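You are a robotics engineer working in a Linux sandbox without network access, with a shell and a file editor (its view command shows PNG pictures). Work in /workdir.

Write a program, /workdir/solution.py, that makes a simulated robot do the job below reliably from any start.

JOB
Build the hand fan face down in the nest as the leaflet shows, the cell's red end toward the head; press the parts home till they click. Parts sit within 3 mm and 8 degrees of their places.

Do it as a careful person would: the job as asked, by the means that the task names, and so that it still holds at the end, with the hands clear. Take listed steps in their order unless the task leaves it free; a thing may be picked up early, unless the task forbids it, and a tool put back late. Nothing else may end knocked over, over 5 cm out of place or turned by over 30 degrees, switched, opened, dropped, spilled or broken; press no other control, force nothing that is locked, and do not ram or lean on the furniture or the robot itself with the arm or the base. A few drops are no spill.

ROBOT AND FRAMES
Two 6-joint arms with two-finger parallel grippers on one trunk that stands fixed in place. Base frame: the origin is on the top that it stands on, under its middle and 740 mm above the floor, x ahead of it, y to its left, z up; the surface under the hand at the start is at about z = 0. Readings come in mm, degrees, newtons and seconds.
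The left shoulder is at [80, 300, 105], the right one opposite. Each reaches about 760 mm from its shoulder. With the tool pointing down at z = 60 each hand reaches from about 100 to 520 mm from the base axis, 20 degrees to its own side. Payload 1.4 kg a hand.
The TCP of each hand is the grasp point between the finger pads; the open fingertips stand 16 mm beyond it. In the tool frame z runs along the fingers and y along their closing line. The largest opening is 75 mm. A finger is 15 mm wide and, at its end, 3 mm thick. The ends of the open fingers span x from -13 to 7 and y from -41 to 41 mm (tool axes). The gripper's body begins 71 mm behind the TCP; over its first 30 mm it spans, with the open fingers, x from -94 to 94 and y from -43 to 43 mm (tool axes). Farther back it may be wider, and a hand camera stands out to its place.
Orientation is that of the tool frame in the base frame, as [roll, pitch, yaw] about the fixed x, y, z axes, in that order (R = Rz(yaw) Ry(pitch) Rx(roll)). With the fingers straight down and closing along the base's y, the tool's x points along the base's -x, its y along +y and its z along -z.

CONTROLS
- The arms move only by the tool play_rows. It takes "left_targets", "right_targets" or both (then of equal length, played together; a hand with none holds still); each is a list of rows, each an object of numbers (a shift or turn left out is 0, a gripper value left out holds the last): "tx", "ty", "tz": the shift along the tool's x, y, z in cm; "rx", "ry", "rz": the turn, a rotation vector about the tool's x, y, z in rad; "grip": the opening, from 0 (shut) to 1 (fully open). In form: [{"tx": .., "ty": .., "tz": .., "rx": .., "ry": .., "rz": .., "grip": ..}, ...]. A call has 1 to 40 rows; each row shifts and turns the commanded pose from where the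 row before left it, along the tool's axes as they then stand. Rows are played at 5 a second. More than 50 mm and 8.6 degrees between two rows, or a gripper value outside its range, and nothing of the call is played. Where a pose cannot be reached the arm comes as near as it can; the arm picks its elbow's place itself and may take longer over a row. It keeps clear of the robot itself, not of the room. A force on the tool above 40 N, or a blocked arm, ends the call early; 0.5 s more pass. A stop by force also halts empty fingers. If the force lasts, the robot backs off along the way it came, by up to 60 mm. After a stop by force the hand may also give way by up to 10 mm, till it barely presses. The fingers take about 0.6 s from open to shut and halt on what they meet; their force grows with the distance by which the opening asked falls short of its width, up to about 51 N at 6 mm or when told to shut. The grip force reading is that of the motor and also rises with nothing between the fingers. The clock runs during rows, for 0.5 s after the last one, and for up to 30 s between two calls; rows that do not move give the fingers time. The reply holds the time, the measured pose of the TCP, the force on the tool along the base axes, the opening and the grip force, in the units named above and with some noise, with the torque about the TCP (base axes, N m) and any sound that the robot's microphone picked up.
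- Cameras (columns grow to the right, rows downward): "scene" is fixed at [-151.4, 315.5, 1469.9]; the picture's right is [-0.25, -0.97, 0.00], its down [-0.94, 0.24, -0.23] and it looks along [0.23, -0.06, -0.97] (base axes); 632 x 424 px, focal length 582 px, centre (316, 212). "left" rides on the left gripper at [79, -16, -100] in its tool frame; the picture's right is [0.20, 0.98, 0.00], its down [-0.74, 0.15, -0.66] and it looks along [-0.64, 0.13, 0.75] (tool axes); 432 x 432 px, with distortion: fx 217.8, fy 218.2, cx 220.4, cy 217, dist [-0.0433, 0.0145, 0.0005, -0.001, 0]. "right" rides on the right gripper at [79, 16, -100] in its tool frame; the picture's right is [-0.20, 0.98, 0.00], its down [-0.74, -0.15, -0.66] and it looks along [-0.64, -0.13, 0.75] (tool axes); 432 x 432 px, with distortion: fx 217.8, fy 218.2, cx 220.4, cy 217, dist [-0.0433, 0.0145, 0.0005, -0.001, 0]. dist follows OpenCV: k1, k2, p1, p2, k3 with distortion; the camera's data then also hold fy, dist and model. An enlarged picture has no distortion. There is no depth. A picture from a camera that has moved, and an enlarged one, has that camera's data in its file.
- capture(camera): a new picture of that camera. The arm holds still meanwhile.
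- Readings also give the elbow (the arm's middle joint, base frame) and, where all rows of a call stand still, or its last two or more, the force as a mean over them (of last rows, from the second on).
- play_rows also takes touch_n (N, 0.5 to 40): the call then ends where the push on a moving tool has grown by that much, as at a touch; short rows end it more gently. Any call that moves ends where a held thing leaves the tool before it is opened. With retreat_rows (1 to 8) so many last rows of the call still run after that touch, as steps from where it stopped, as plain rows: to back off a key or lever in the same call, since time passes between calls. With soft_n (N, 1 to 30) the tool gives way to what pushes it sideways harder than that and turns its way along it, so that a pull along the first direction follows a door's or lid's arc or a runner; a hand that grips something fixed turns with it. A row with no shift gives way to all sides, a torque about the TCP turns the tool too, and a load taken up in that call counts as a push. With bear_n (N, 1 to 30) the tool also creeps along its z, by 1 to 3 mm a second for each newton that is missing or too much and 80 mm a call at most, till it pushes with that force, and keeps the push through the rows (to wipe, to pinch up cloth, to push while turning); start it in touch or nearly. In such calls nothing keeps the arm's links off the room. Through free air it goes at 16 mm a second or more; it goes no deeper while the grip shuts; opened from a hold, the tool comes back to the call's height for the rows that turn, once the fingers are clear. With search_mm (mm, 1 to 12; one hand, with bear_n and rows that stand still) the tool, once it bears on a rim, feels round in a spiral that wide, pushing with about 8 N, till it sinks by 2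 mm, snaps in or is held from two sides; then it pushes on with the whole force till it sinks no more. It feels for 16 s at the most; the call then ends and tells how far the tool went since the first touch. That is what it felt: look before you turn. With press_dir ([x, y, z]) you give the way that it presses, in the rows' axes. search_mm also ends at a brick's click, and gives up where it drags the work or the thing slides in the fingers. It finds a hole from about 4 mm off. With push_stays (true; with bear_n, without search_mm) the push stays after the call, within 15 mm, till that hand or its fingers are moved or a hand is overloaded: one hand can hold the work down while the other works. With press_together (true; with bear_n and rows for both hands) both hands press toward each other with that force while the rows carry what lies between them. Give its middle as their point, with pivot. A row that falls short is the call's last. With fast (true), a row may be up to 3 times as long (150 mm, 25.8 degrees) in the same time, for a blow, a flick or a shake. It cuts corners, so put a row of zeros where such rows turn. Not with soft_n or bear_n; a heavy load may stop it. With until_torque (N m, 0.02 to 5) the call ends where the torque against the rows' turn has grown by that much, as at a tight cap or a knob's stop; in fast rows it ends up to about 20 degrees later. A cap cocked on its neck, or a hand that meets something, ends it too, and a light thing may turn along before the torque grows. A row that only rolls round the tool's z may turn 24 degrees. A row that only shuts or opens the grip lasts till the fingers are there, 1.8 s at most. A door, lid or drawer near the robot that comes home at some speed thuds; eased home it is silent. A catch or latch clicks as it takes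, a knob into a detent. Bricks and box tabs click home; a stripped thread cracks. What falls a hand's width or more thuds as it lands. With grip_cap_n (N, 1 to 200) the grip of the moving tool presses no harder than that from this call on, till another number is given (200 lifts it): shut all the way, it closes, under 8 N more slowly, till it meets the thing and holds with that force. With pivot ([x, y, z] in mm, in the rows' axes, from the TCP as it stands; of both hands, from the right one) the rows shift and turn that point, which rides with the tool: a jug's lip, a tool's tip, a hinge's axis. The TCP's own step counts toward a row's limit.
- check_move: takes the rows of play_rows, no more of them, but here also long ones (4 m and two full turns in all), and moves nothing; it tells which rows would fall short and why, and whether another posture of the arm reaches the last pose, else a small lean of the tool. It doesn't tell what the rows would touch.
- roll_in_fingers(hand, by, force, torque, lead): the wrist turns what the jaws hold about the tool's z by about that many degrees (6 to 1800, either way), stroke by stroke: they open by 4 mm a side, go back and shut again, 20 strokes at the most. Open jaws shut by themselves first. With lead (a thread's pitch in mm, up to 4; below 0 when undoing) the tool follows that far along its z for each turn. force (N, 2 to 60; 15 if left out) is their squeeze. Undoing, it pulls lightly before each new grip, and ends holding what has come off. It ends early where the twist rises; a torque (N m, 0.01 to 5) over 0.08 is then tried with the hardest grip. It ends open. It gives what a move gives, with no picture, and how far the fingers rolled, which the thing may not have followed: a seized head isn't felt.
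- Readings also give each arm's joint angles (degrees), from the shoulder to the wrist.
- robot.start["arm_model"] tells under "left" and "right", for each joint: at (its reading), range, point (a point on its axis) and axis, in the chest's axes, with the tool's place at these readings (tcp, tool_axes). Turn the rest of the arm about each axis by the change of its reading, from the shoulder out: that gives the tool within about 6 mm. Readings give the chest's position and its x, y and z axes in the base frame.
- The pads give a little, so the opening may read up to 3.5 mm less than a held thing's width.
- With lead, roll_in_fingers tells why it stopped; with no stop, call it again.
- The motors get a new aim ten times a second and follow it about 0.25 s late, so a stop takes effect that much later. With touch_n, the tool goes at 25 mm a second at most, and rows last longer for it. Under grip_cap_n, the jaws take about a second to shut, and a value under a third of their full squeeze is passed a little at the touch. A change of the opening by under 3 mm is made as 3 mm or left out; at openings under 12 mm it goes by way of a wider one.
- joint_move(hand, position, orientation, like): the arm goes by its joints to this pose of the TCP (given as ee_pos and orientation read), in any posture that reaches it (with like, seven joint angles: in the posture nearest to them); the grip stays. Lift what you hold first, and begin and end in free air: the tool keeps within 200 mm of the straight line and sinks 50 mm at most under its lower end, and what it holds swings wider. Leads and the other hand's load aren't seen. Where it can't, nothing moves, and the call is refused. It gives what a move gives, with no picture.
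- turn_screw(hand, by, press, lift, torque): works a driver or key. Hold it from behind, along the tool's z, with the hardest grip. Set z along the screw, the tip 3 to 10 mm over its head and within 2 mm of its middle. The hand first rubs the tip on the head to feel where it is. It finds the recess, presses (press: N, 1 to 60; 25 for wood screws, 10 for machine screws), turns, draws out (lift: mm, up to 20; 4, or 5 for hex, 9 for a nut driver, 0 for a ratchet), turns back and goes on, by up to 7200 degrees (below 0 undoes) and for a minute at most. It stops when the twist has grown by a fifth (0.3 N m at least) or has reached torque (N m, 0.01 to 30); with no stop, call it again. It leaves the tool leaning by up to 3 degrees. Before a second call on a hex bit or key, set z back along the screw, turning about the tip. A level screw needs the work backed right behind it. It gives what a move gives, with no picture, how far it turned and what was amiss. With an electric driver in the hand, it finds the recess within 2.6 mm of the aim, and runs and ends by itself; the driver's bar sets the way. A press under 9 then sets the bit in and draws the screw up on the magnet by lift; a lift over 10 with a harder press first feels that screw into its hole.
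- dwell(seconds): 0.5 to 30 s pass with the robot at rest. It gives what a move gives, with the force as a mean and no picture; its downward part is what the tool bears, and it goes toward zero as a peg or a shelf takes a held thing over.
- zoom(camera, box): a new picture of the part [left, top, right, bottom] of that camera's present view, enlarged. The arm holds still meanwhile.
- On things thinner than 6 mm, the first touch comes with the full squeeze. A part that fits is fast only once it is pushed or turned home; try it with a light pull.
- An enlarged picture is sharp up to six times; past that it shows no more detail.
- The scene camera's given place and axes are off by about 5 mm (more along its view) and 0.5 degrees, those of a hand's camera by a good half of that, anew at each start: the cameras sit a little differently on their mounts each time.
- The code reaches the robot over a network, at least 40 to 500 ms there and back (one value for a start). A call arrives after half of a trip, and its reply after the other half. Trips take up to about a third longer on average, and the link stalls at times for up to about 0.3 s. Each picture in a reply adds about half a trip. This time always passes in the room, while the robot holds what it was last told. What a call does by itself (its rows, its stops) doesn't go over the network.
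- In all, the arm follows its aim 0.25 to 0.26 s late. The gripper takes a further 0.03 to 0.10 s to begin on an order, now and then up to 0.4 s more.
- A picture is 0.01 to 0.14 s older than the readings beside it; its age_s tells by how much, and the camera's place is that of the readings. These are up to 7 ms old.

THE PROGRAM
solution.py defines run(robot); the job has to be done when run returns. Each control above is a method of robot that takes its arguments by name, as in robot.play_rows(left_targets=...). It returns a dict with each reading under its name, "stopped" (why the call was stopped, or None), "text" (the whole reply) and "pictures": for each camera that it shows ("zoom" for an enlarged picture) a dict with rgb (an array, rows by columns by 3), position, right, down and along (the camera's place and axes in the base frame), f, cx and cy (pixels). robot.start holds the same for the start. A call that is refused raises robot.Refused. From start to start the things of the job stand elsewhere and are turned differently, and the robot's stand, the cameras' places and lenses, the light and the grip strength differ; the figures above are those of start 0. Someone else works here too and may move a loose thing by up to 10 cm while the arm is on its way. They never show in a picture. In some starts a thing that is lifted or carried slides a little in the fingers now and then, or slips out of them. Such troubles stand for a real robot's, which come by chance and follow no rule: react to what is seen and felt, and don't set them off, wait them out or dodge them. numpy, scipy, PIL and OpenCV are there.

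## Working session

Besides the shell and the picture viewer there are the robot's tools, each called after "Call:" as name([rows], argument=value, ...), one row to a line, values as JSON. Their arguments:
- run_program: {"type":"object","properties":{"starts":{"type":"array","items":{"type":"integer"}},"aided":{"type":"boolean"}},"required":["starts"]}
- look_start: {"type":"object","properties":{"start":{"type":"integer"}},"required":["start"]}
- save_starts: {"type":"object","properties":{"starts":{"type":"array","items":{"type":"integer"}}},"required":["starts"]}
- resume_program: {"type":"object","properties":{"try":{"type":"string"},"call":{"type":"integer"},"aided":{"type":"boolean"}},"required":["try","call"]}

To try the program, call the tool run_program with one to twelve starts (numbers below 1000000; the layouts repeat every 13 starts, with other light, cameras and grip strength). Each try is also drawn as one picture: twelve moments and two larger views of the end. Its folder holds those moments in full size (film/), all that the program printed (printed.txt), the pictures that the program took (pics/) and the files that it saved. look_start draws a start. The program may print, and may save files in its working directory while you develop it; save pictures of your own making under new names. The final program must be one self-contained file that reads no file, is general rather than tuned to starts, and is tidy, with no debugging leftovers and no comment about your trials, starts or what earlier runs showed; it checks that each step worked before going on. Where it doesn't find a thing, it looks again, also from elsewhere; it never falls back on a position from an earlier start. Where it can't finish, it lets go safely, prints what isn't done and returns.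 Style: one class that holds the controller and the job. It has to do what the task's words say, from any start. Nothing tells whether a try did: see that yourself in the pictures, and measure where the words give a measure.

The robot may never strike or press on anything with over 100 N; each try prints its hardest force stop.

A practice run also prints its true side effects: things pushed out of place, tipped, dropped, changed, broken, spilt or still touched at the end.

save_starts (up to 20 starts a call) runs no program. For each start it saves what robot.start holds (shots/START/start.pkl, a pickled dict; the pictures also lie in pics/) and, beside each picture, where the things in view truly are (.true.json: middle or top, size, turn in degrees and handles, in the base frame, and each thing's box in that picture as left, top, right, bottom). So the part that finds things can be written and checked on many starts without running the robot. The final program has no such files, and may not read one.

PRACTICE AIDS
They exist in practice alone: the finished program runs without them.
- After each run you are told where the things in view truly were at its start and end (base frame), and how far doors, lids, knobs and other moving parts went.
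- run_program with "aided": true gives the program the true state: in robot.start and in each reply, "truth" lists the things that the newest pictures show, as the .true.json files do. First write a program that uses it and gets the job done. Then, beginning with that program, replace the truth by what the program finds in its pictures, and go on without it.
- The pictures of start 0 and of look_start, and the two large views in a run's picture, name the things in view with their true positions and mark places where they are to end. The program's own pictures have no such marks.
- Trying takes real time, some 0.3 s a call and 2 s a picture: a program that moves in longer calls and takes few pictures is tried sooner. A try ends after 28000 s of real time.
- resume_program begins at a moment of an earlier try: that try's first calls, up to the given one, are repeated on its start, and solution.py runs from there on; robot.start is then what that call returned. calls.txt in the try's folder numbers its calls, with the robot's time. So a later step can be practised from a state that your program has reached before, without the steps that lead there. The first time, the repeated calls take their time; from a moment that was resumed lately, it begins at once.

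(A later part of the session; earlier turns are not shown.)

```bash
cd /workdir && cat src/e_job.py
```

```text
# ---------------------------------------------------------------- the job


class FanBuilder:
    """Controller of both arms and the job that they do."""

    def __init__(self, robot):
        self.robot = robot
        self.arms = [self.new_arm(side) for side in ("left", "right")]
        self.parts = new_parts()
        self.things = {part.name: part for part in [new_part("pallet", pallet(), 180), *self.parts]}
        self.places = {}
        self.built = {"nest": np.eye(4)}
        self.assembly, self.nest, self.nest_sights = nest(), None, []
        self.mat = np.zeros(mat_points().shape[:2], bool)
        self.clicks = 0
        self.failed = []
        self.remap()

    def new_arm(self, side):
        start = self.robot.start
        base = np.add(start["arm_model"][side]["point"][0], start["chest position"])[:2]
        arm = SimpleNamespace(side=side, base=base, outward=np.sign(base[1]), lens=start["pictures"][side], load=None,
                              lead=np.zeros(6), play=np.zeros(6), errors=np.zeros(6), calibrated=False)
        arm.given = arm.build = SimpleNamespace(stand=pose([*base, 0]), flange=np.eye(4))
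        self.read(arm, start)
        arm.given_mount = arm.mount = inv(tool_pose(arm.given, arm.q)) @ camera_pose(arm.lens)
        return arm

    # ------------------------------------------------------------ moving

    def read(self, arm, reply):
        T = pose(reply[arm.side + "_ee_pos"], rot("xyz", reply[arm.side + "_orientation"]))
        arm.q, arm.width = joint_angles(arm.given, T), reply[arm.side + "_grip_width"]
        arm.force = np.array(reply[arm.side + "_wrist_force"])

    def joints(self, arm):
        """True joint angles."""
        return arm.q + arm.play + arm.errors

    def hand(self, arm):
        """True pose of the tool."""
        return tool_pose(arm.build, self.joints(arm))

    def play(self, arm, rows, **options):
        reply = self.robot.play_rows(**{arm.side + "_targets": rows}, **options)
        self.read(arm, reply)
        self.heard(reply) #D
        self.listen(reply)
        if arm.load and arm.width < arm.load.width / 2:
            part, arm.load = arm.load.part, None
            self.forget(part, self.hand(arm)[:3, 3])
            raise RuntimeError("the %s slipped out of the fingers" % part.name)
        return reply

    def listen(self, reply):
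        """Counts the catches that take and those that let go again."""
        for line in reply["text"].splitlines():
            if line.startswith("heard"):
                self.clicks += line.count("snap") + line.count("click") - line.count("pop")

    def command(self, arm, aims, still=0):
        """Plays joint aims (as the motors read them) as rows. The present aim lies arm.lead ahead of the reading."""
        poses = [tool_pose(arm.given, arm.q + arm.lead)]
        for q in aims:
            poses += straight(poses[-1], tool_pose(arm.given, q), 45, 8.3)
        steps = [np.r_[D[:3, 3] / 10, rotvec(D)].tolist() for A, B in zip(poses, poses[1:]) for D in [inv(A) @ B]]
        rows = [dict(zip(("tx", "ty", "tz", "rx", "ry", "rz"), step)) for step in steps] + [{}] * still
        for first in range(0, len(rows), 40):
            reply = self.play(arm, rows[first:first + 40])
            if reply["stopped"] or "out of reach" in reply["text"]:
                arm.lead = np.zeros(6)
                return False
        arm.lead = aims[-1] - arm.q
        return True

    def follow(self, arm, path):
        """Moves through true joint angles in free air, each joint led by as much as its friction holds it back."""
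        aims, lead, before = [], np.zeros(6), self.joints(arm)
        for q in path:
            step, before = q - before, q
            lead = np.clip(lead + step * 8, -FRICTION, FRICTION)
            arm.play = np.where(np.abs(step) > 0.02, -BACKLASH * np.sign(step), arm.play)
            aims.append(q - arm.errors - arm.play + lead)
        done = self.command(arm, aims, still=1)
        arm.lead = lead * done
        return done

    def slide(self, arm, T, step=15):
        return self.follow(arm, [joint_angles(arm.build, P) for P in straight(self.hand(arm), T, step)])

    def settle(self, arm, T, point=(0, 0, TIP), within=(0.6, 0.3, 0.3, 0.5), tries=8):
        """Brings a point of the tool to where it is at T, using only the joints that move it most finely.

        within: how far off it may stay (mm) for the shoulder and two wrist joints, and (degrees) for the roll."""
        fine = [1, 3, 4, 5]
        for _ in range(tries):
            q, hand = self.joints(arm), self.hand(arm)
            J = jacobian(arm.build, q, apply(hand, point))[:, fine]
            roll = np.degrees(rotvec(inv(hand) @ T)[2])
            roll *= abs(roll) > within[3]
            step = np.linalg.solve(J[:, :3], apply(T, point) - apply(hand, point) - roll * J[:, 3])
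            step = np.append(step * (np.abs(step) * np.linalg.norm(J[:, :3], axis=0) > within[:3]), roll)
            print("      settle", apply(T, point) - apply(hand, point), step) #D
            if not step.any():
                return True
            aim = np.zeros(6)
            aim[fine] = 0.85 * step
            lead = FRICTION * np.sign(aim)
            self.command(arm, [arm.q + aim + lead], still=1)
            arm.lead = lead
        return False

    def dipped(self, arm, q, depth):
        """Joint angles at which the shoulder alone has brought the fingertips lower by the depth."""
        slope = jacobian(arm.build, q, apply(tool_pose(arm.build, q), [0, 0, TIP]))[2, 1]
        return q - np.eye(6)[1] * depth / slope

    def bear(self, arm, T, point, force):
        """Pushes down at a point that rides with the tool: the soft joints are aimed beyond the pose T."""
        q, start = joint_angles(arm.build, T), arm.q + arm.lead
        give = jacobian(arm.build, q, apply(T, point))[2] * -force / STIFFNESS
        aim = q - arm.errors - arm.play + give + np.clip(give, -FRICTION, FRICTION)
        return self.command(arm, np.linspace(start, aim, 2 + int(np.abs(aim - start).max() / 1.2))[1:], still=2)

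    def relax(self, arm):
        """Takes the push off, leaving the tool where it is."""
        self.command(arm, np.linspace(arm.q + arm.lead, arm.q, 4)[1:], still=1)

    def grip(self, arm, width, force=200):
        q = arm.q
        self.play(arm, [{"grip": float(np.clip(width / 75, 0, 1))}], grip_cap_n=force)
        arm.lead = arm.lead + q - arm.q

    # ------------------------------------------------------------ keeping clear

    def remap(self, without=(), also=()):
        """Maps the heights of all that is known."""
        self.blocked = behind_mat(self.mat, 415)
        heights = np.float32(self.blocked) * TALL
        mast, foot = solid([disc(50, 0, TALL)]), solid([box(-36, 36, -100, 100, 0, 20), disc(36, 0, 70)])
        robot = [(mast, np.eye(4)), *[(foot, pose([*arm.base, 0])) for arm in self.arms]]
        for shape, T in [*robot, *self.standing(without), *also]:
            paint_heights(heights, shape, T)
        self.maps = widened(heights)

    def standing(self, without=()):
        """Shapes and poses of the assembly and the loose things."""
        loose = [(self.things[name].shape, T) for name, T in self.places.items() if name not in without]
        return loose + [(self.assembly, self.nest)] * (self.nest is not None and "nest" not in without)

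    def finger_room(self, T, width, margin):
        points = FINGER_POINTS + [0, width / 2, 0]
        return headroom(self.maps[margin], apply(T, np.vstack([points, points * [1, -1, 1]])))

    def body_room(self, arm, q, T, margin):
        points = arm_points(arm.build, q, T)
        from_other_arm = np.linalg.norm(points[:, :2] - arm.base * [1, -1], axis=1).min() - 60 - margin
        return min(headroom(self.maps[margin], points), from_other_arm)

    def airy(self, arm, q, margin):
        """Whether the arm and what it holds are clear of everything by the margin."""
        T, gap = tool_pose(arm.build, q), min(margin, 10)
        if room_in_joints(q) < 1 or room_from_self(arm, q, T, arm.width) < 2 + gap / 2:
            return False
        if min(self.body_room(arm, q, T, margin), self.finger_room(T, arm.width, margin)) < gap:
            return False
        return arm.load is None or headroom(self.maps[margin], apply(T @ arm.load.pose, arm.load.part.shape.V)) > gap

    def eased(self, arm, T):
        """Joint angles for a pose on the way; where the wrist cannot bend enough, the tool leans outward."""
        return np.minimum(joint_angles(arm.build, T), [np.inf, np.inf, np.inf, 84, np.inf, np.inf])

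    def swing(self, arm, a, b):
        """Joint angles from a (left out) to b, the tool keeping to an even slope."""
        heights = [tool_pose(arm.build, q)[2, 3] for q in (a, b)]
        for n in range(int(np.abs(b - a).max() / 9) + 1, 200):
            poses = [tool_pose(arm.build, a + (b - a) * k / n) for k in range(n + 1)]
            for T, z in zip(poses, np.linspace(*heights, n + 1)):
                T[2, 3] = z
            steps = np.array([offset(A, B) for A, B in zip(poses, poses[1:])])
            if np.linalg.norm(steps[:, :3], axis=1).max() < 32 and np.linalg.norm(steps[:, 3:], axis=1).max() < 0.12:
                return [self.eased(arm, T) for T in poses[1:]]

    def drawn_in(self, arm, T, radius):
        out = T[:2, 3] - arm.base
        return self.eased(arm, pose([*(min(0, radius - np.linalg.norm(out)) * unit(out)), 0]) @ T)

    def route(self, arm, goal, margin):
        """A free way to the goal: up, across (if need be drawn in) and down.

        A load is carried low. An empty hand stays above any loose part, wherever that may lie by now."""
        ends = [self.hand(arm), goal]
        low, high = sorted(int(T[2, 3]) for T in ends)
        far = np.linalg.norm(offset(*ends)[:2]) > 40
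        for height in range(max(low, 80 * (far and not arm.load)), max(200, high + 13), 12):
            above = [raised(T, max(0, height - T[2, 3])) for T in ends]
            a, b = (self.eased(arm, T) for T in above)
            if not (self.airy(arm, a, margin) and self.airy(arm, b, margin)):
                continue
            bearings = [a[0], (a[0] + b[0]) / 2, b[0]]
            detours = [[self.drawn_in(arm, T, radius) for T in above] for radius in (320, 260, 200)]
            detours += [[self.eased(arm, self.post(arm, bearing, radius, height)) for bearing in bearings[part]]
                        for part in (slice(1, 2), slice(3)) for radius in (260, 190)]
            for between in ([], *detours):
                stops = [a, *between, b]
                across = [q for pair in zip(stops, stops[1:]) for q in self.swing(arm, *pair)]
                if all(self.airy(arm, q, margin) for q in across):
                    up, down = straight(ends[0], above[0], 20), straight(above[1], goal, 20)
                    return [self.eased(arm, T) for T in up] + across + [self.eased(arm, T) for T in down[:-1]] + [
                        joint_angles(arm.build, goal)]
        return None

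    def post(self, arm, bearing, radius, height, lean=0):
        """The tool pointing down, or leaning outward, square to the arm."""
        return pose([*arm.base, height]) @ spin("z", bearing) @ pose([radius, 0, 0]) @ DOWN @ spin("y", -lean)

    def bearing(self, arm, point):
        return np.degrees(np.arctan2(*(point[:2] - arm.base)[::-1]))

    def travel(self, arm, goal):
        for other in self.arms:
            if other is not arm and not other.parked:
                self.park(other)
        path = self.route(arm, goal, 12) or self.route(arm, goal, 3) or self.route(arm, goal, 0)
        if path is None:
            raise RuntimeError("no free way for the %s arm" % arm.side)
        path = [q for q, before in zip(path, [self.joints(arm)] + path) if np.abs(q - before).max() > 1e-3]
        arm.parked = False
        if path and not self.follow(arm, path):
            raise RuntimeError("the %s arm was stopped on its way" % arm.side)

    def park(self, arm):
        self.travel(arm, self.post(arm, 75 * arm.outward, 200, 130))
        arm.parked = True

    # ------------------------------------------------------------ looking

    def zoom(self, camera, centre, half):
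        reply = self.robot.zoom(camera=camera, box=[int(v) for v in (*centre - half, *centre + half)])
        self.heard(reply, True) #D
        self.listen(reply)
        return reply["pictures"]["zoom"]

    def look(self, arm, point=None, radius=None):
        """An enlarged picture of a ball round the point, or the whole view."""
        lens = arm.lens
        size = lens["rgb"].shape[0]
        centre, half = np.full(2, size / 2), size / 2
        if point is not None:
            X = apply(inv(self.hand(arm) @ arm.mount), point)
            ray = X[:2] / max(X[2], 1)
            half = int(np.clip(lens["f"] * radius / max(X[2], 1) * np.sqrt(1 + ray @ ray), size / 12, size / 2))
            centre = np.clip(ray * lens["f"] + [lens["cx"], lens["cy"]], half, size - half).astype(int)
        picture = self.zoom(arm.side, centre, half)
        q = joint_angles(arm.given, camera_pose(picture) @ inv(arm.given_mount))
        arm.lead, arm.q = arm.lead + arm.q - q, q
        view = as_view(picture, self.hand(arm) @ arm.mount)
        view.screens = [(gripper(arm.width, 1.0), self.hand(arm))]
        return view

    def overhead(self, point=None, radius=None):
        """The scene camera's picture of the surroundings of a point, or its whole view."""
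        lens = self.robot.start["pictures"]["scene"]
        size = np.array(lens["rgb"].shape[1::-1])
        centre = half = size / 2
        if point is not None:
            view = as_view(lens, camera_pose(lens))
            half = size * np.clip(radius * pixels_per_mm(view, point) / size[1], 1 / 12, 1 / 2)
            centre = np.clip(project(view, point), half, size - half)
        picture = self.zoom("scene", centre, half)
        return as_view(picture, camera_pose(picture))

    def note_mat(self, view, reach):
        """Marks where the view shows bare mat."""
        points = mat_points()
        uv = project(view, points)
        near = np.linalg.norm(points - view.T[:3, 3], axis=-1) < reach
        self.mat |= near & inside(view, uv) & (sample(np.float32(green(view)), uv.clip(-9, 9999)) > 0.9)

    # ------------------------------------------------------------ the nest, and what it tells of the arms

    def spot_nest(self, view, look):
        """Searches a wide view for the nest and checks the best guesses in enlarged ones."""
        guesses = []
        for point in grid([120, 320], range(-400, 401, 200), [0]):
            if inside(view, project(view, point)):
                poses = [pose(point) @ spin("z", a) @ pose([0, 60, 0]) for a in range(0, 360, 6)]
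                guesses += [fit([(view, self.assembly)], T, [9, 9, 5, 1, 1, 5], 5, count=400)
                            for T in search(view, self.assembly, poses, 115, 3, keep=2)]
        for T, *_ in sorted(guesses, key=lambda g: -g[1])[:3]:
            near = look(apply(T, [0, -60, 10]), 140)
            T, met, _ = fit([(near, self.assembly)], T, [9, 9, 12, 1, 1, 5], 5)
            print("nest guess", T[:3, 3], heading(T), met) #D
            if met > 0.45:
                return pose(ground(near, project(near, T[:3, 3])), rot("z", heading(T)))
        return None

    def measure_mount(self, arm):
        """Finds how the camera sits on the hand from the outlines of the fingers."""
        sights = []
        for width in (10, 70):
            self.grip(arm, width)
            for y in {0} if width < 20 else {-width / 2, width / 2}:
                view = self.look(arm, apply(self.hand(arm), [0, y, 8]), 20)
                view.T, view.screens = arm.mount, []
                shape = solid(fingers(arm.width, sections=FINGER[:4]))
                shape.sharp[:] = False
                sights.append((view, shape))
        fits = [fit(sights, pose(depth * arm.mount[:3, 2]), [6, 4, 6, 0.25, 0.25, 0.25], 2.5, expected=np.eye(4))
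                for depth in (-8, 0, 8)]
        T, met, _ = max(fits, key=lambda f: f[1])
        print("mount", arm.side, offset(np.eye(4), T).round(3), met) #D
        arm.mount = inv(T) @ arm.mount

    def viewpoints(self, arm, count):
        """Joint angles, as unlike as may be, from which the hand's camera has the nest in view."""
        random = np.random.default_rng(0)
        corners = apply(self.nest, grid([-50, 50], [-165, 45], [10]))
        found = []
        for b, r, z, *turns in random.uniform((-35, 150, 95, -15, -20, -70), (35, 400, 170, 15, 20, 70), (2500, 6)):
            T = self.post(arm, self.bearing(arm, corners.mean(0)) + b, r, z) @ spin("xyz", turns)
            X = apply(inv(T @ arm.mount), corners)
            rays, q = X[:, :2] / np.maximum(X[:, 2:], 1), joint_angles(arm.build, T)
            in_view = np.abs(rays).max() < 0.9 and rays[:, 1].max() < 0.45 and X[:, 2].mean() < 420
            if in_view and room_in_joints(q) > 4 and self.airy(arm, q, 21):
                found.append(q)
        if len(found) < count:
            raise RuntimeError("the %s hand cannot get a view of the nest" % arm.side)
        found = np.array(found)
        marks = np.c_[found[:, 1:3], found[:, 1:4].sum(1), found[:, 4:]] / [30, 40, 20, 15, 50]
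        chosen = [np.argmin(np.linalg.norm(marks - marks.mean(0), axis=1))]
        while len(chosen) < count:
            chosen.append(np.argmax(np.linalg.norm(marks[:, None] - marks[chosen], axis=2).min(1)))
        return found[chosen[:1] + sorted(chosen[1:], key=lambda k: found[k, 5])]

    def calibrate(self, arm):
        """Looks at the nest from several postures to learn the errors of the arm's readings."""
        for q in self.viewpoints(arm, 7):
            self.travel(arm, tool_pose(arm.build, q))
            if not arm.calibrated:
                self.measure_mount(arm)
                arm.calibrated = True
            known = sum(sight[0] is arm for sight in self.nest_sights)
            view = self.look(arm, apply(self.nest, [0, -60, 10]), 115 if known else 150)
            guesses = search(view, self.assembly, [self.nest @ spin("z", a) for a in (-6, -3, 0, 3, 6)],
                             20 if known else 55, 2)
            T, met, spread = best_fit(view, self.assembly, guesses, [20, 20, 20, 4, 4, 4], 5)
            if met > 0.4:
                weight = np.linalg.cholesky(np.linalg.inv(1.5 * spread + spread_of([0.5, 0.5, 0.4, 0.1, 0.1, 0.1]))).T
                self.nest_sights.append((arm, arm.q + arm.play, inv(view.T) @ T, weight))
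                self.solve_errors()
        print(arm.side, "errors", arm.errors, "flange", arm.build.flange[:3, 3], "sights", len(self.nest_sights)) #D
        if sum(sight[0] is arm for sight in self.nest_sights) < 3:
            raise RuntimeError("the %s hand's camera does not recognise the nest" % arm.side)
        self.remap()

    def solve_errors(self):
        """Joint errors, builds and the nest's pose that agree best with all sights of the nest."""
        arms = [arm for arm in self.arms if arm.calibrated]
        sigma = np.r_[0.7, 0.7, 1, 2, 2, 2, 0.7, 0.4, 1.2, np.radians([0.25] * 3), 2, 2, 3, 0.7, 0.7]

        def adopt(x):
            self.nest = pose([x[0], x[1], 0], rot("z", x[2]))
            for arm, values in zip(arms, x[3:].reshape(len(arms), -1) * sigma):
                arm.errors = values[:6]
                arm.build = SimpleNamespace(stand=arm.given.stand @ pose(values[12:15], rot("xy", values[15:])),
                                            flange=pose(values[6:9], turn(values[9:12])))

        def misses(x):
            adopt(x)
            return np.concatenate([x[3:]] + [
                weight @ offset(self.nest, tool_pose(arm.build, q + arm.errors) @ arm.mount @ seen)
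                for arm, q, seen, weight in self.nest_sights])

        start = np.r_[self.nest[:2, 3], heading(self.nest), np.zeros(len(sigma) * len(arms))]
        adopt(least_squares(misses, start, loss="soft_l1", f_scale=2.5).x)

    def get_ready(self):
        """Draws the hands back from the leaflet, finds the nest and gets to know both arms."""
        for arm in self.arms:
            self.slide(arm, self.post(arm, 0, 185, 130), 30)
            arm.parked = True
        for arm in self.arms:
            self.park(arm)
        view = self.overhead()
        rough = self.nest = self.spot_nest(view, self.overhead)
        if rough is None:
            raise RuntimeError("the nest is not to be seen")
        self.note_mat(view, np.inf)
        self.remap()
        self.arms.sort(key=lambda arm: np.linalg.norm(arm.base - self.nest[:2, 3]))
        for arm in self.arms:
            self.calibrate(arm)
        self.mat[:] = False
        view.T = self.nest @ inv(rough) @ view.T
        self.note_mat(view, np.inf)
        self.remap()
```

```bash
cd /workdir && cat src/f_find.py src/g_plan.py
```

```text
    # ------------------------------------------------------------ finding the parts

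    def blobs(self, view):
        """Patches on the mat that nothing known accounts for, the largest first."""
        uv = np.stack(np.meshgrid(*map(np.arange, view.size)), -1)
        floor = ground(view, uv)
        scale = view.f / max(np.linalg.norm(floor[len(uv) // 2, len(uv) // 2] - view.T[:3, 3]), 1)
        brush = round_kernel(int(np.clip(2.5 * scale, 2, 8)))
        hidden = np.zeros(uv.shape[:2], np.uint8)
        hidden[[0, -1]] = hidden[:, [0, -1]] = 1
        for shape, T in view.screens:
            hidden |= silhouette(view, shape, T)
        known = np.uint8((self.maps[6][cells(floor)] == TALL) | (np.linalg.norm(floor - view.T[:3, 3], axis=-1) > 700))
        for shape, T in self.standing():
            known |= silhouette(view, shape, T)
        dark = view.smooth.max(2) < 110
        for arm in self.arms:
            known |= dark & (np.abs(floor[..., :2] - arm.base) < (42, 106)).all(-1)
        hidden, known = cv2.dilate(hidden, round_kernel(3)), cv2.dilate(known, brush)
        odd = cv2.morphologyEx(np.uint8(~green(view)) & ~(hidden | known), cv2.MORPH_OPEN, np.ones((2, 2)))
        count, labels, stats, _ = cv2.connectedComponentsWithStats(cv2.morphologyEx(odd, cv2.MORPH_CLOSE, brush))
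        found = []
        for k in 1 + np.flatnonzero(stats[1:, 4] > 20):
            mask = np.uint8(labels == k)
            centre, size = cv2.minEnclosingCircle(cv2.findNonZero(mask))
            point = ground(view, centre, 8)
            scale = pixels_per_mm(view, point)
            border = cv2.dilate(mask, round_kernel(2)) > mask
            if 6 < size / scale < 130 and stats[k, 4] / scale ** 2 > 60 and known[border].mean() < 0.45:
                found.append(SimpleNamespace(mask=mask > 0, centre=centre, point=point, radius=size / scale,
                                             cut=hidden[border].mean()))
        return sorted(found, key=lambda blob: -blob.radius)

    def locate(self, view, part, poses, radius, sigma=(5, 5, 1.5, 1, 1, 6), screens=()):
        """The best fit of a part near one of the poses, and the share of its edges met."""
        cell = max(0.7, part.radius / 35, 1.3 * part.shape.gleam)
        fits = [fit([(view, part.shape)], T, sigma, 1.2 * cell, screens, count=600)[:2]
                for T in search(view, part.shape, poses, radius, cell, screens)]
        fits = [(T, met) for T, met in fits if part.red is None or redness(view, apply(T, part.red)) > 0.1]
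        return max(fits, key=lambda f: f[1], default=(None, 0))

    def lying_at(self, part, point, rest, height):
        """Poses of a part at rest with its middle over the point, turned every way."""
        middle = apply(rest, part.middle)
        period = part.period if rest[2, 2] > 0.9 else 360
        step = 15 if period == 15 else int(np.clip(150 / part.radius, 4, 10))
        return [pose([*point[:2], height]) @ spin("z", a) @ pose([*-middle[:2], 0]) @ rest for a in range(0, period, step)]

    def identify(self, view, blob):
        """Which thing the blob is, and its pose."""
        best = (0, None, None)
        bare = green(view)
        for part in self.things.values():
            if part.name in self.built or not 0.6 < part.radius / blob.radius < 2:
                continue
            for rest in part.rests:
                point = ground(view, blob.centre, apply(rest, part.middle)[2])
                poses = self.lying_at(part, point, rest, 0)
                T, met = self.locate(view, part, poses, 5 + 0.3 * part.radius, screens=self.fixed())
                if met < 0.3:
                    continue
                covered = silhouette(view, part.shape, T)
                if not covered.any():
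                    continue
                hull = cv2.fillConvexPoly(covered * 0, cv2.convexHull(cv2.findNonZero(covered)), 1)
                explained = cv2.dilate(hull, round_kernel(5))[blob.mask].mean()
                filled = 1 - bare[covered > 0].mean()
                print("   ", part.name, "%.2f %.2f %.2f z%.1f" % (met, explained, filled, T[2, 3] - rest[2, 3])) #D
                if met > 0.42 and explained > 0.7 and filled > 0.3 and abs(T[2, 3] - rest[2, 3]) < 9:
                    T = at_height(view, part, T, rest[2, 3])
                    best = max(best, (met + explained + filled / 2, part.name, T), key=lambda b: b[0])
        return best

    def fixed(self):
        return [(self.assembly, self.nest)]

    def scan(self, arm, tried):
        """Takes a wide look and a close one at everything new in it."""
        view = self.look(arm)
        self.note_mat(view, 650)
        self.remap()
        self.keep(view, "wide") #D
        for blob in self.blobs(view):
            if blob.cut > 0.03 or sum(np.linalg.norm(blob.point - point) < 12 for point in tried) > 1:
                continue
            near = self.look(arm, blob.point, 1.25 * blob.radius + 15)
            self.keep(near, "blob") #D
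            print("  blob", blob.point, round(blob.radius, 1)) #D
            tried.append(blob.point)
            for close in self.blobs(near):
                if np.linalg.norm(close.point - blob.point) < blob.radius:
                    score, name, T = self.identify(near, close)
                    if name and (name not in self.places or score > self.things[name].score - 0.15):
                        self.places[name], self.things[name].score = T, score
                        print("found", name, T[:3, 3], round(heading(T)), round(score, 2)) #D
                    break
        if "pallet" in self.places:
            self.scan_pallet(arm, view)
        self.remap()

    def scan_pallet(self, arm, view):
        for point in apply(self.places["pallet"], grid(PEDESTALS, [0], [14])):
            taken = any(np.linalg.norm(T[:3, 3] - point) < 10 for T in self.places.values())
            missing = [part for part in self.missing() if part.name in ("cooler tile", "driver board", "wire loop")]
            if taken or not missing or not unscreened(view, point + grid([-20, 20], [-20, 20], [0])).all():
                continue
            near = self.look(arm, point, 30)
            fits = [(*self.locate(near, part, self.lying_at(part, point, np.eye(4), 14), 8), part) for part in missing]
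            T, met, part = max(fits, key=lambda f: f[1])
            print("  pedestal", [(f[2].name, round(f[1], 2)) for f in fits]) #D
            if met > 0.46:
                self.places[part.name], part.score = at_height(near, part, T, 14), 2

    def missing(self):
        return [part for part in self.parts if part.name not in self.places and part.name not in self.built]

    def survey(self, thorough=False):
        """Sweeps the hands' cameras over the bench till all parts are found."""
        tried = []
        for arm in self.arms:
            bearings = np.arange(-60, 101, 26) * arm.outward
            posts = [self.post(arm, b, 170, 150) for b in bearings]
            for T in posts + [self.post(arm, b, 250, 220, 24) for b in bearings[::-1]]:
                if not (self.missing() or thorough and arm is self.arms[0]):
                    return
                if self.airy(arm, joint_angles(arm.build, T), 12):
                    self.travel(arm, T)
                    self.scan(arm, tried)

    def forget(self, part, point):
        """Notes that a part has to be sought again, beginning at the point."""
        part.near = point
        gone = [part.name]
        if point[2] > 10 and "pallet" in self.places and part.name in self.places:
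            gone += [name for name, T in self.places.items() if name == "pallet" or abs(T[2, 3] - 14) < 0.1]
        self.places = {name: T for name, T in self.places.items() if name not in gone}

    def seek(self, part):
        """Looks for a part round where it last was, then all over the bench."""
        tried = []
        if part.near is not None:
            arm = min(self.arms, key=lambda arm: np.linalg.norm(arm.base - part.near[:2]) + 150 * arm.parked)
            reach = np.linalg.norm(arm.base - part.near[:2])
            for aside in (0, 70, -70):
                bearing = self.bearing(arm, part.near) + np.degrees(aside / max(reach, 150))
                for T in (self.post(arm, bearing, np.clip(reach, 170, 330), 150),
                          self.post(arm, bearing, np.clip(reach - 80, 200, 340), 220, 24)):
                    if part.name not in self.places and self.airy(arm, joint_angles(arm.build, T), 12):
                        self.travel(arm, T)
                        self.scan(arm, tried)
        if part.name not in self.places:
            self.survey()
        if part.name not in self.places:
            raise RuntimeError("the %s is not to be seen" % part.name)

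    # ------------------------------------------------------------ choosing hand and grasp

    def comfort(self, arm, T, opening):
        """How much room the arm has at a pose: 0 where it cannot be taken, 1 where there is plenty."""
        q = joint_angles(arm.build, T)
        over = self.eased(arm, raised(T, 45))
        joints = min(room_in_joints(q), room_in_joints(over))
        if joints < 2.5:
            return 0
        near = min(room_from_self(arm, q, T, opening), room_from_self(arm, over, raised(T, 45), opening))
        if near < 4:
            return 0
        body = next((share for margin, share in ((21, 1), (12, 0.8), (6, 0.4))
                     if self.body_room(arm, q, T, margin) > 6), 0)
        tips = body and next((share for margin, share in ((6, 1), (3, 0.9), (1, 0.5))
                              if self.finger_room(T, opening, margin) > 1), 0)
        failures = sum(np.abs(offset(T, F) * [1, 1, 1, 40, 40, 40]).max() < 10 for F in self.failed)
        return 0.5 ** failures * body * tips * min(1, near / 15) * min(1, 0.6 + joints / 25) * (1 - abs(q[5]) / 900)

    def best_turn(self, arm, part, T, grasp, opening):
        """The most comfortable of the poses that look the same as T, for this grasp."""
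        turns = part.turns if T[2, 2] > 0.9 else [np.eye(4)]
        return max(((self.comfort(arm, T @ S @ grasp.pose, opening), T @ S) for S in turns), key=lambda o: o[0])

    def seat_of(self, part):
        return self.built[part.host] @ pose(part.seat)

    def puts(self, part):
        """Hands and grasps that can bring the part to its seat, with their comfort and the seat's turn."""
        self.remap(without=(part.name, "nest"))
        options = [(arm, grasp, *self.best_turn(arm, part, self.nest @ self.seat_of(part), grasp, grasp.width + 5))
                   for arm in self.arms for grasp in part.grasps]
        self.remap(without=(part.name,))
        return [(arm, grasp, ease * (1 - grasp.lean / 60), seat) for arm, grasp, ease, seat in options if ease]

    def direct(self, part, T, puts):
        """The best way from the pose T straight into the seat."""
        options = [SimpleNamespace(ease=ease * pick, part=part, arm=arm, grasp=grasp, start=start,
                                   seat=inv(self.nest) @ seat)
                   for arm, grasp, ease, seat in puts if T[2, 2] > 0.9
                   for pick, start in [self.best_turn(arm, part, T, grasp, grasp.opening)] if pick]
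        return max(options, key=lambda o: o.ease, default=None)

    def side_grasps(self, part, leans):
        """Grasps across a part that lies on its side, leaning toward its top."""
        lying, middle = part.rests[1], apply(part.rests[1], [0, 0, 6])
        grasps = [grasp for a, way in ((90, -1), (270, 1))
                  for grasp in holds(middle - [0, 0, 2], part.grasps[0].width, (a,), way * np.array(leans))]
        for grasp in grasps:
            grasp.pose = inv(lying) @ grasp.pose
        return grasps

    def free_spots(self, part, origin):
        """Bare places on the mat for a part, the handiest first."""
        bare = ndimage.binary_closing(self.mat, iterations=8) & (self.maps[0][::MAT_CELL, ::MAT_CELL] == 0)
        room = ndimage.distance_transform_edt(bare)[::5, ::5] * MAT_CELL - part.radius
        points = mat_points()[::5, ::5]
        merit = np.minimum(room, 40) * 6 - np.abs(np.linalg.norm(points[..., :2] - self.arms[0].base, axis=-1) - 260)
        merit -= 0.3 * sum(np.linalg.norm(points - T[:3, 3], axis=-1) for T in (origin, self.nest))
        return points[room > 12][np.argsort(-merit[room > 12])]

    def relay(self, part, puts):
        """The best way to a spot on the mat from which the part gets on: upright, or in reach of a good grasp."""
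        T, upright = self.places[part.name], part.rests[0]
        if T[2, 2] > 0.9:
            straight_down = [grasp for grasp in (*part.grasps, *part.handles) if not grasp.lean]
            ways = [([leaning(g, lean) for g in straight_down for lean in (0, 15, -15, 28, -28, 36)], upright, upright)]
        else:
            ways = [(self.side_grasps(part, [31]), spin("x", 26), upright),
                    (self.side_grasps(part, [0, 15, -15, 30, -30]), part.rests[1], part.rests[1])]
        for grasps, held, rest in ways:
            picks = [SimpleNamespace(ease=ease * (1 - grasp.lean / 90), part=part, arm=arm, grasp=grasp, start=start,
                                     seat=None)
                     for arm in self.arms for grasp in grasps
                     for ease, start in [self.best_turn(arm, part, T, grasp, grasp.opening)] if ease]
            for way in sorted(picks, key=lambda o: -o.ease)[:6]:
                if self.choose_spot(part, way, held, rest, puts):
                    return way
        return None

    def choose_spot(self, part, way, held, rest, puts):
        """Adds to a way the pose in which the part is let go and the one in which it comes to rest."""
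        options = []
        for spot in self.free_spots(part, way.start):
            if len(options) > 25:
                break
            for a in range(0, 360, 30):
                place = pose(spot) @ spin("z", a) @ pose([*-apply(rest, part.middle)[:2], 0])
                low = raised(place @ held, -apply(held, part.shape.V)[:, 2].min())
                ease = self.comfort(way.arm, low @ way.grasp.pose, way.grasp.opening)
                if ease > 0.5 and rest[2, 2] > 0.9:
                    onward = self.direct(part, place @ rest, puts)
                    options += [(ease * onward.ease, low, place @ rest)] if onward else []
                elif ease > 0.5:
                    onward = max(self.comfort(self.arms[0], place @ rest @ grasp.pose, grasp.opening)
                                 for grasp in self.side_grasps(part, [31]))
                    options += [(ease * onward, low, place @ rest)] if onward else []
        if options:
            _, way.low, way.rest = max(options, key=lambda o: o[0])
        return bool(options)

    def plan(self, part):
        puts = self.puts(part)
        way = self.direct(part, self.places[part.name], puts)
        if way is None or way.ease < 0.12:
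            way = self.relay(part, puts) or way
        self.remap()
        if way is None:
            raise RuntimeError("no grasp reaches the " + part.name)
        return way
```

```bash
cd /workdir && cat src/h_move.py src/z_run.py dev/devlib.py dev/full.py dev/res.sh dev/off.py
```

```text
    # ------------------------------------------------------------ taking and setting down

    def sight(self, arm, part, T):
        """The pose of a loose part in a close look, if it still lies about at T."""
        view = self.look(arm, apply(T, part.middle), part.radius + 14)
        self.keep(view, "sight " + part.name) #D
        poses = [pose(T[:3, 3] + [0, 0, h], rot("z", a) @ T[:3, :3]) for a in (-4, 0, 4) for h in (-2, 1, 4)]
        seen, met = self.locate(view, part, poses, 12, (4, 4, 2, 0.5, 0.5, 4), self.fixed())
        if met < 0.38:
            print("  sight failed", met) #D
            return None
        expected = pose([*seen[:2, 3], T[2, 3]], rot("z", heading(seen @ inv(T))) @ T[:3, :3])
        free = seen[2, 3] - T[2, 3] #D
        seen, met, _ = fit([(view, part.shape)], seen, (4, 4, 1.2, 0.5, 0.5, 4), 0.4, self.fixed(), expected)
        print("  sight", offset(T, seen) * [1, 1, 1, 57, 57, 57], met, "r", np.linalg.norm(seen[:2, 3] - arm.base), "free z", free) #D
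        return seen

    def regard(self, load, view, sigma):
        """Updates the pose of the held part from a picture, allowing for its having slid in the fingers."""
        shape, hand = load.part.shape, self.hand(load.arm)
        expected, cell = hand @ load.pose, max(0.5, 1.3 * shape.gleam)
        guesses = [expected] + search(view, shape, [expected], 3, cell, keep=2)
        T, met, _ = best_fit(view, shape, guesses, spread_of(sigma, hand), 0.6, expected=expected)
        slides = [hand @ pose([0, 0, TIP + z]) @ spin("y", a) @ pose([0, 0, -TIP]) @ load.pose
                  for z in (-3, 0, 3, 6) for a in range(-18, 19, 6)]
        slid, better, _ = best_fit(view, shape, search(view, shape, slides, 9, cell),
                                   spread_of((3, 1, 3, 2, 6, 2), hand), 0.8)
        before, first = load.pose, met #D
        if better > max(met + 0.08, 0.42):
            T, met = slid, better
        if met > 0.33:
            load.pose = inv(hand) @ T
        print("  in hand", offset(before, load.pose) * [1, 1, 1, 57, 57, 57], first, better, "SLID" if met > first else "") #D

    def look_at_load(self, load, more):
        return self.look(load.arm, apply(self.hand(load.arm) @ load.pose, load.part.middle), load.part.radius + more)

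    def depth_of(self, way, T):
        """How far the fingertips reach below the top of the part at T."""
        return apply(T, way.part.shape.V)[:, 2].max() - apply(T @ way.grasp.pose, [0, 0, TIP])[2] + way.grasp.lean / 9

    def pick(self, way):
        """Goes to a loose part, takes a close look and takes it."""
        arm, part = way.arm, way.part
        self.failed.append(way.start @ way.grasp.pose)
        self.grip(arm, way.grasp.opening)
        self.travel(arm, raised(way.start @ way.grasp.pose, self.depth_of(way, way.start) + 18))
        seen = self.sight(arm, part, way.start)
        if seen is None:
            self.forget(part, way.start[:3, 3])
            raise RuntimeError("the %s is no longer where it was" % part.name)
        self.take(way, seen, 22)
        self.failed.pop()

    def take(self, way, T, lift):
        """Lowers the open fingers round the part at T, grips it and lifts it."""
        arm, part, grasp = way.arm, way.part, way.grasp
        goal = T @ grasp.pose
        above = raised(goal, self.depth_of(way, T) + 3)
        self.slide(arm, above)
        self.settle(arm, above, within=(2, 0.7, 0.7, 1.5), tries=3)
        self.slide(arm, raised(goal, 1), 6)
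        self.settle(arm, goal, within=(0.35, 0.6, 0.6, 2), tries=5)
        before = self.hand(arm)
        there = np.linalg.norm(offset(goal, before)[:3]) < 3
        if there:
            self.grip(arm, 0, part.squeeze)
        print("  grip", arm.width, grasp.width, "off", offset(goal, before)[:3], offset(goal, self.hand(arm))[:3]) #D
        if not (there and -5 < arm.width - grasp.width < 2):
            self.let_go(arm, grasp.opening, above[2, 3] - goal[2, 3] + 15)
            self.forget(part, T[:3, 3])
            raise RuntimeError("the fingers missed the " + part.name)
        way.pose, way.width = inv(before) @ T, arm.width
        way.pose[1, 3] = inv(grasp.pose)[1, 3]
        arm.load = way
        self.places.pop(part.name, None)
        self.remap()
        self.slide(arm, raised(self.hand(arm), lift), 8)
        view = self.look_at_load(way, 8)
        self.keep(view, "held " + part.name) #D
        self.regard(way, view, (0.6, 0.3, 0.5, 1, 2, 2))

    def let_go(self, arm, width, rise):
        arm.load = None
        self.grip(arm, width)
        self.slide(arm, raised(self.hand(arm), rise), 8)

    def set_down(self, load):
        arm, part = load.arm, load.part
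        self.travel(arm, raised(load.low @ inv(load.pose), 18))
        self.regard(load, self.look_at_load(load, 8), (0.15, 0.1, 0.15, 0.3, 0.5, 0.5))
        goal = load.low @ inv(load.pose)
        self.slide(arm, raised(goal, 1.5), 5)
        self.follow(arm, [self.dipped(arm, self.joints(arm), self.hand(arm)[2, 3] - goal[2, 3] + 0.8)])
        self.relax(arm)
        self.places[part.name] = load.rest
        self.let_go(arm, load.grasp.opening + 4, 30)
        self.remap()

    # ------------------------------------------------------------ fitting parts in

    def nest_in(self, view, screens):
        """The nest's pose as this picture shows it, which takes out what is left of the arm's errors."""
        middle = pose(apply(inv(self.nest), ground(view, view.size / 2, 30)))
        shape = joined([(self.assembly, inv(middle))])
        expected = self.nest @ middle
        guesses = [expected] + search(view, shape, [raised(expected, h) for h in (-2, 0, 2)], 5, 0.7, screens, keep=2)
        T, met, _ = best_fit(view, shape, guesses, [1.5, 1.5, 1, 0.25, 0.25, 0.4], 1, screens, expected, 2500)
        print("  nest", offset(expected, T) * [1, 1, 1, 57, 57, 57], met) #D
        return T @ inv(middle)

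    def lower_in(self, load, aside):
        """One try at lowering the held part into its seat; gives the height above the seat that it came to."""
        arm, part = load.arm, load.part

        def above(height):
            return raised(seat, height) @ inv(load.pose)

        def gap():
            return (inv(seat) @ self.hand(arm) @ load.pose)[:3, 3]

        view = self.look_at_load(load, 28)
        self.keep(view, "hover " + part.name) #D
        self.regard(load, view, (0.15, 0.1, 0.15, 0.3, 0.5, 0.5))
        nest = self.nest_in(view, [(part.shape, self.hand(arm) @ load.pose)])
        self.drawn(view, [(self.assembly, nest), (part.shape, self.hand(arm) @ load.pose)], "hover " + part.name) #D
        seat, end = nest @ load.seat @ pose([*aside, 0]), max(part.short, part.catch - 0.5)
        for entry in part.entries:
            start = tool_pose(arm.build, self.dipped(arm, joint_angles(arm.build, above(entry - 0.5)), -2.5))
            self.slide(arm, start, 5)
            self.settle(arm, start, load.pose[:3, 3])
            first = gap() #D
            self.follow(arm, [self.dipped(arm, self.joints(arm), gap()[2] - max(entry - 2.5, end))])
            print("  start", first, "dipped", gap()) #D
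        if gap()[2] > end + 1.5:
            self.slide(arm, above(end), 3)
            print("  slid", gap()) #D
        if not part.short:
            self.bear(arm, above(end), load.pose[:3, 3], 2)
        print("  lowered", gap(), arm.force) #D
        height = gap()[2]
        self.relax(arm)
        return height

    def insert(self, load):
        """Brings the held part into its seat, as deep as it goes lightly, and lets go."""
        arm, part = load.arm, load.part
        self.travel(arm, raised(self.nest @ load.seat, part.entries[0] + 9) @ inv(load.pose))
        self.checkpoint("over " + part.name) #D
        for n, aside in enumerate([(0, 0), (0, 0), (0, -0.7), (0, 0.7), (0.7, 0), (-0.7, 0)]):
            if n:
                self.slide(arm, raised(self.hand(arm), part.entries[0] + 7 - height), 5)
            height = self.lower_in(load, aside)
            if height < max(part.short + 1.5, part.catch) + 1 + 0.2 * n or self.clicks > self.clicks_due():
                break
        self.let_go(arm, load.grasp.width + 6, self.depth_of(load, np.eye(4)) + 10)

    def clicks_due(self):
        return sum(part.catch > 0 for part in self.parts if part.name in self.built)

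    def inspect(self, arm, part, seat):
        """Poses, as the arm sees them now, of a seat and of the part that should be in it (None if not seen)."""
        view = self.look(arm, apply(self.nest @ seat, part.middle), part.radius + 25)
        nest = self.nest_in(view, [(part.shape, self.nest @ seat)])
        seat, screens, cell = nest @ seat, [(self.assembly, nest)], max(0.5, 1.3 * part.shape.gleam)
        T, met, _ = best_fit(view, part.shape, [raised(seat, height) for height in (0, 2, 4)],
                             [0.4, 0.4, 3, 2, 2, 2], 1, screens, seat)
        lean = min(15, 300 / part.radius)
        askew = [raised(seat, height) @ spin("xy", tilt) for height in (3, 7)
                 for tilt in ((0, 0), (lean, 0), (-lean, 0), (0, lean), (0, -lean))]
        other, better, _ = best_fit(view, part.shape, search(view, part.shape, askew, 8, cell, screens),
                                    [3, 3, 3, 8, 8, 6], 1, screens)
        first = met #D
        if better > max(met + 0.08, 0.42):
            T, met = other, better
        self.keep(view, "placed " + part.name) #D
        self.drawn(view, [(self.assembly, nest), (part.shape, T)], "placed " + part.name) #D
        print("  placed", offset(np.eye(4), inv(seat) @ T) * [1, 1, 1, 57, 57, 57], first, better, "ASKEW" if met > first else "") #D
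        return seat, T if met > 0.27 else None

    def poise(self, arm, part, seat, presses):
        """Brings the fingertips over a part, ready to press it; gives their pose in the seat's frame."""
        self.remap(without=("nest",))
        _, T, hold = max(((*self.best_turn(arm, part, self.nest @ seat, hold, hold.width), hold) for hold in presses),
                         key=lambda o: o[0] - np.linalg.norm(offset(self.hand(arm), o[1] @ o[2].pose)[3:]) / 20)
        self.remap(also=[(part.shape, raised(self.nest @ seat, 4))])
        self.travel(arm, raised(T @ hold.pose, 18))
        self.grip(arm, hold.width)
        return inv(self.nest @ seat) @ T @ hold.pose

    def push(self, arm, goal, most):
        """Presses with the fingertips, harder and harder till it clicks or the force is at its most."""
        self.slide(arm, raised(goal, 5), 5)
        self.settle(arm, raised(goal, 5), within=(1, 0.5, 0.5, 2))
        self.slide(arm, goal, 3)
        for force in range(4, most + 1, 5):
            if not self.bear(arm, goal, (0, 0, TIP), force) or self.clicks > self.clicks_due():
                break
        print("  push", force, offset(goal, self.hand(arm))[:3], arm.force) #D
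        self.relax(arm)
        self.slide(arm, raised(self.hand(arm), 18), 8)

    def drive_home(self, way):
        """Checks the part in its seat and presses it till it clicks; gives its pose in the nest, if it is home.

        A part that will not go home is taken out again."""
        arm, part = way.arm, way.part
        for n in range(4):
            press = self.poise(arm, part, way.seat, part.presses[n % len(part.presses)])
            seat, T = self.inspect(arm, part, way.seat)
            clicked = self.clicks > self.clicks_due()
            if T is None:
                break
            miss = offset(np.eye(4), inv(seat) @ T)
            aside, height, tilt = np.linalg.norm(miss[:2]), miss[2], np.degrees(np.linalg.norm(miss[3:5]))
            down = aside < 1 and abs(height) < 1.3 and tilt < 4
            if clicked or down and (not part.catch or n == 3):
                return way.seat @ spin("z", np.degrees(miss[5]))
            if aside > 2.5 or tilt > 20 or n == 3:
                self.grip(arm, way.grasp.width + 6)
                self.take(way, T, part.entries[0] + 10)
                return None
            self.push(arm, seat @ pose(miss[:3]) @ press, (29 if n else 24) if part.catch else 9)
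            if self.clicks > self.clicks_due():
                return way.seat @ spin("z", np.degrees(miss[5]))
        self.forget(part, seat[:3, 3])
        raise RuntimeError("the %s is not in its seat" % part.name)

    def advance(self, part):
        """Takes the part a stage further: to a better spot on the mat, or home."""
        way = next((arm.load for arm in self.arms if arm.load), None)
        if way is None:
            if part.name not in self.places:
                self.seek(part)
            way = self.plan(part)
            print("plan", part.name, way.arm.side, "direct" if way.seat is not None else "relay", round(way.ease, 2), way.grasp.lean) #D
            self.pick(way)
        if way.seat is None:
            self.set_down(way)
            return
        self.insert(way)
        home = self.drive_home(way)
        if home is not None:
            self.built[part.name] = home
            self.assembly = joined([(self.assembly, np.eye(4)), (part.shape, home)])
            self.clicks, self.failed = self.clicks_due(), []
        self.remap()

    def build_in(self, part):
        trouble = "the %s does not go home" % part.name
        for _ in range(8):
            try:
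                self.advance(part)
            except (RuntimeError, self.robot.Refused) as error:
                trouble = error
                print("TROUBLE", error) #D
                self.checkpoint("trouble") #D
                self.remap()
            if part.name in self.built:
                self.checkpoint("built " + part.name) #D
                return
        raise RuntimeError(trouble)

    # ------------------------------------------------------------ the whole job

    def withdraw(self, arm):
        """Sets down what the hand still holds and takes the hand out of the way."""
        load = arm.load
        if load:
            rest = load.part.rests[0]
            load.rest = load.low = pose(self.free_spots(load.part, self.hand(arm))[0]) @ spin(
                "z", heading(self.hand(arm) @ load.pose)) @ rest
            self.set_down(load)
        if not arm.parked:
            self.park(arm)

    def run(self):
        try:
            self.get_ready()
            self.checkpoint("ready") #D
            self.survey(thorough=True)
            self.checkpoint("surveyed") #D
            for part in self.parts:
                self.build_in(part)
        except (RuntimeError, self.robot.Refused) as error:
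            print("Stopped: %s." % error)
        for arm in self.arms:
            try:
                self.withdraw(arm)
            except (RuntimeError, self.robot.Refused) as error:
                print("The %s hand is not clear: %s." % (arm.side, error))
        left = [part.name for part in self.parts if part.name not in self.built]
        print("Not built in: %s." % ", ".join(left) if left else "The fan is built.")


def run(robot):
    FanBuilder(robot).run()


import json, os, pickle, time, re, sys
np.set_printoptions(precision=2,suppress=True,linewidth=170)
NAMES={'front housing':'front housing','ceramic cooler tile':'cooler tile','round grille':'grille','copper heat sink':'heat sink','small motor':'motor','small rotor':'rotor','bare frame':'frame','driver board':'driver board','banded cell':'cell','cell clamp':'cell clamp','wire loop':'wire loop','open back shell':'back shell','trim ring':'trim ring','parts pallet':'pallet'}
def save(name,view,**extra):
    os.makedirs('my',exist_ok=True)
    cv2.imwrite(f'my/{name}.png',view.rgb[...,::-1])
    json.dump(dict(f=view.f,cx=view.c[0]+.5,cy=view.c[1]+.5,cam=view.T)|extra,open(f'my/{name}.json','w'),default=lambda x:x.tolist())
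def start_no(): return int(re.search(r'start(\d+)',os.getcwd()).group(1))
def truth():
    j=json.load(open(f'/workdir/shots/{start_no()%13}/pics/000_scene.true.json'));return {NAMES.get(t['name'],t['name']):t for t in j['things']}
_print=print
def print(*a,show=False):
    with open('log.txt','a') as f: _print(*[round(x,2) if isinstance(x,float) else x for x in a],file=f)
    if show: _print(*a)
class Counted:
    def __init__(s,r,n=0): s.r,s.n,s.start,s.Refused=r,n,r.start,r.Refused
    def __getattr__(s,k):
        f=getattr(s.r,k)
        def g(**kw): s.n+=1;return f(**kw)
        return g
def keep(self,view,name,**extra):
    if view.screens: extra|=dict(hand=view.screens[0][1],w=min(self.arms,key=lambda a:np.linalg.norm(self.hand(a)[:3,3]-view.T[:3,3])).width)
    save('%04d_%s'%(self.robot.n,name.replace(' ','_')),view,**extra)
def heard(self,reply,only=False):
    if only and 'heard' not in reply['text']: return
    odd=[l for l in reply['text'].split('\n') if l and not re.match(r'(time|left_|right_|chest|stops so far|\w+ joints allow)',l)]
    if odd or reply['stopped']: print('  #%d'%self.robot.n,reply['stopped'] or '',' | '.join(odd)[:260])
def checkpoint(self,name,way=None):
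    d={k:v for k,v in self.__dict__.items() if k not in('robot','maps','blocked','parts','things','assembly')}
    d['way']=way;d['notes']={n:{k:v for k,v in vars(p).items() if k in('score','near')} for n,p in self.things.items()}
    pickle.dump((self.robot.n,d,self.robot.start),open('cp_%04d_%s.pk'%(self.robot.n,name.replace(' ','_')),'wb'));print('== checkpoint',self.robot.n,name,'t %.0f'%(time.time()-T0))
def drawn(self,view,items,name):
    im=cv2.resize(view.rgb[...,::-1],None,fx=1.5,fy=1.5,interpolation=cv2.INTER_CUBIC)
    for k,(sh,T) in enumerate(items):
        e,s=visible(view,sh,T,[i for i in items if i[0] is not sh],[1500,400][k>0])
        for p in (project(view,apply(T,on_edges(sh,e,s)[0]))+.5)*1.5-.5: cv2.circle(im,tuple(np.int32(p*16)),12,[(0,255,255),(0,0,255)][k>0],-1,cv2.LINE_AA,4)
    os.makedirs('ov',exist_ok=True);cv2.imwrite('ov/%04d_%s.jpg'%(self.robot.n,name.replace(' ','_')),im)
FanBuilder.drawn=drawn
T0=time.time()
FanBuilder.keep,FanBuilder.heard,FanBuilder.checkpoint=keep,heard,checkpoint
def restore(robot,path):
    n,d,start=pickle.load(open(path,'rb'));R=Counted(robot,n);R.start=start;J=FanBuilder(R);J.__dict__.update(d)
    for n,p in J.things.items(): vars(p).update(J.notes[n])
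    for A in J.arms:
        if A.load: A.load.part=J.things[A.load.part.name]
    J.assembly=joined([(nest() if k=='nest' else J.things[k].shape,T) for k,T in J.built.items()]);J.remap();return J
def run(robot):
    J=FanBuilder(Counted(robot))
    try: J.run()
    except Exception:
        import traceback;print(traceback.format_exc());_print('CRASH')
    _print(len(J.built)-1,'built')
#!/bin/sh
# res.sh checkpoint.pk nparts [python line] : resume body building the next nparts
cat > /workdir/tmp/body.py <<Y
def run(robot):
    J=restore(robot,'$(realpath $1)')
    $3
    for part in [p for p in J.parts if p.name not in J.built][:$2]:
        J.build_in(part)
Y
/workdir/mk tmp/body.py
# offline access to a checkpoint: J=off(path)
import glob,types
exec(''.join(open(f).read() for f in sorted(glob.glob('/workdir/src/[a-y]_*.py')))+open('/workdir/dev/devlib.py').read())
print=_print
def off(path):
    n,d,start=pickle.load(open(path,'rb'))
    return restore(types.SimpleNamespace(start=start,Refused=Exception),path)
```

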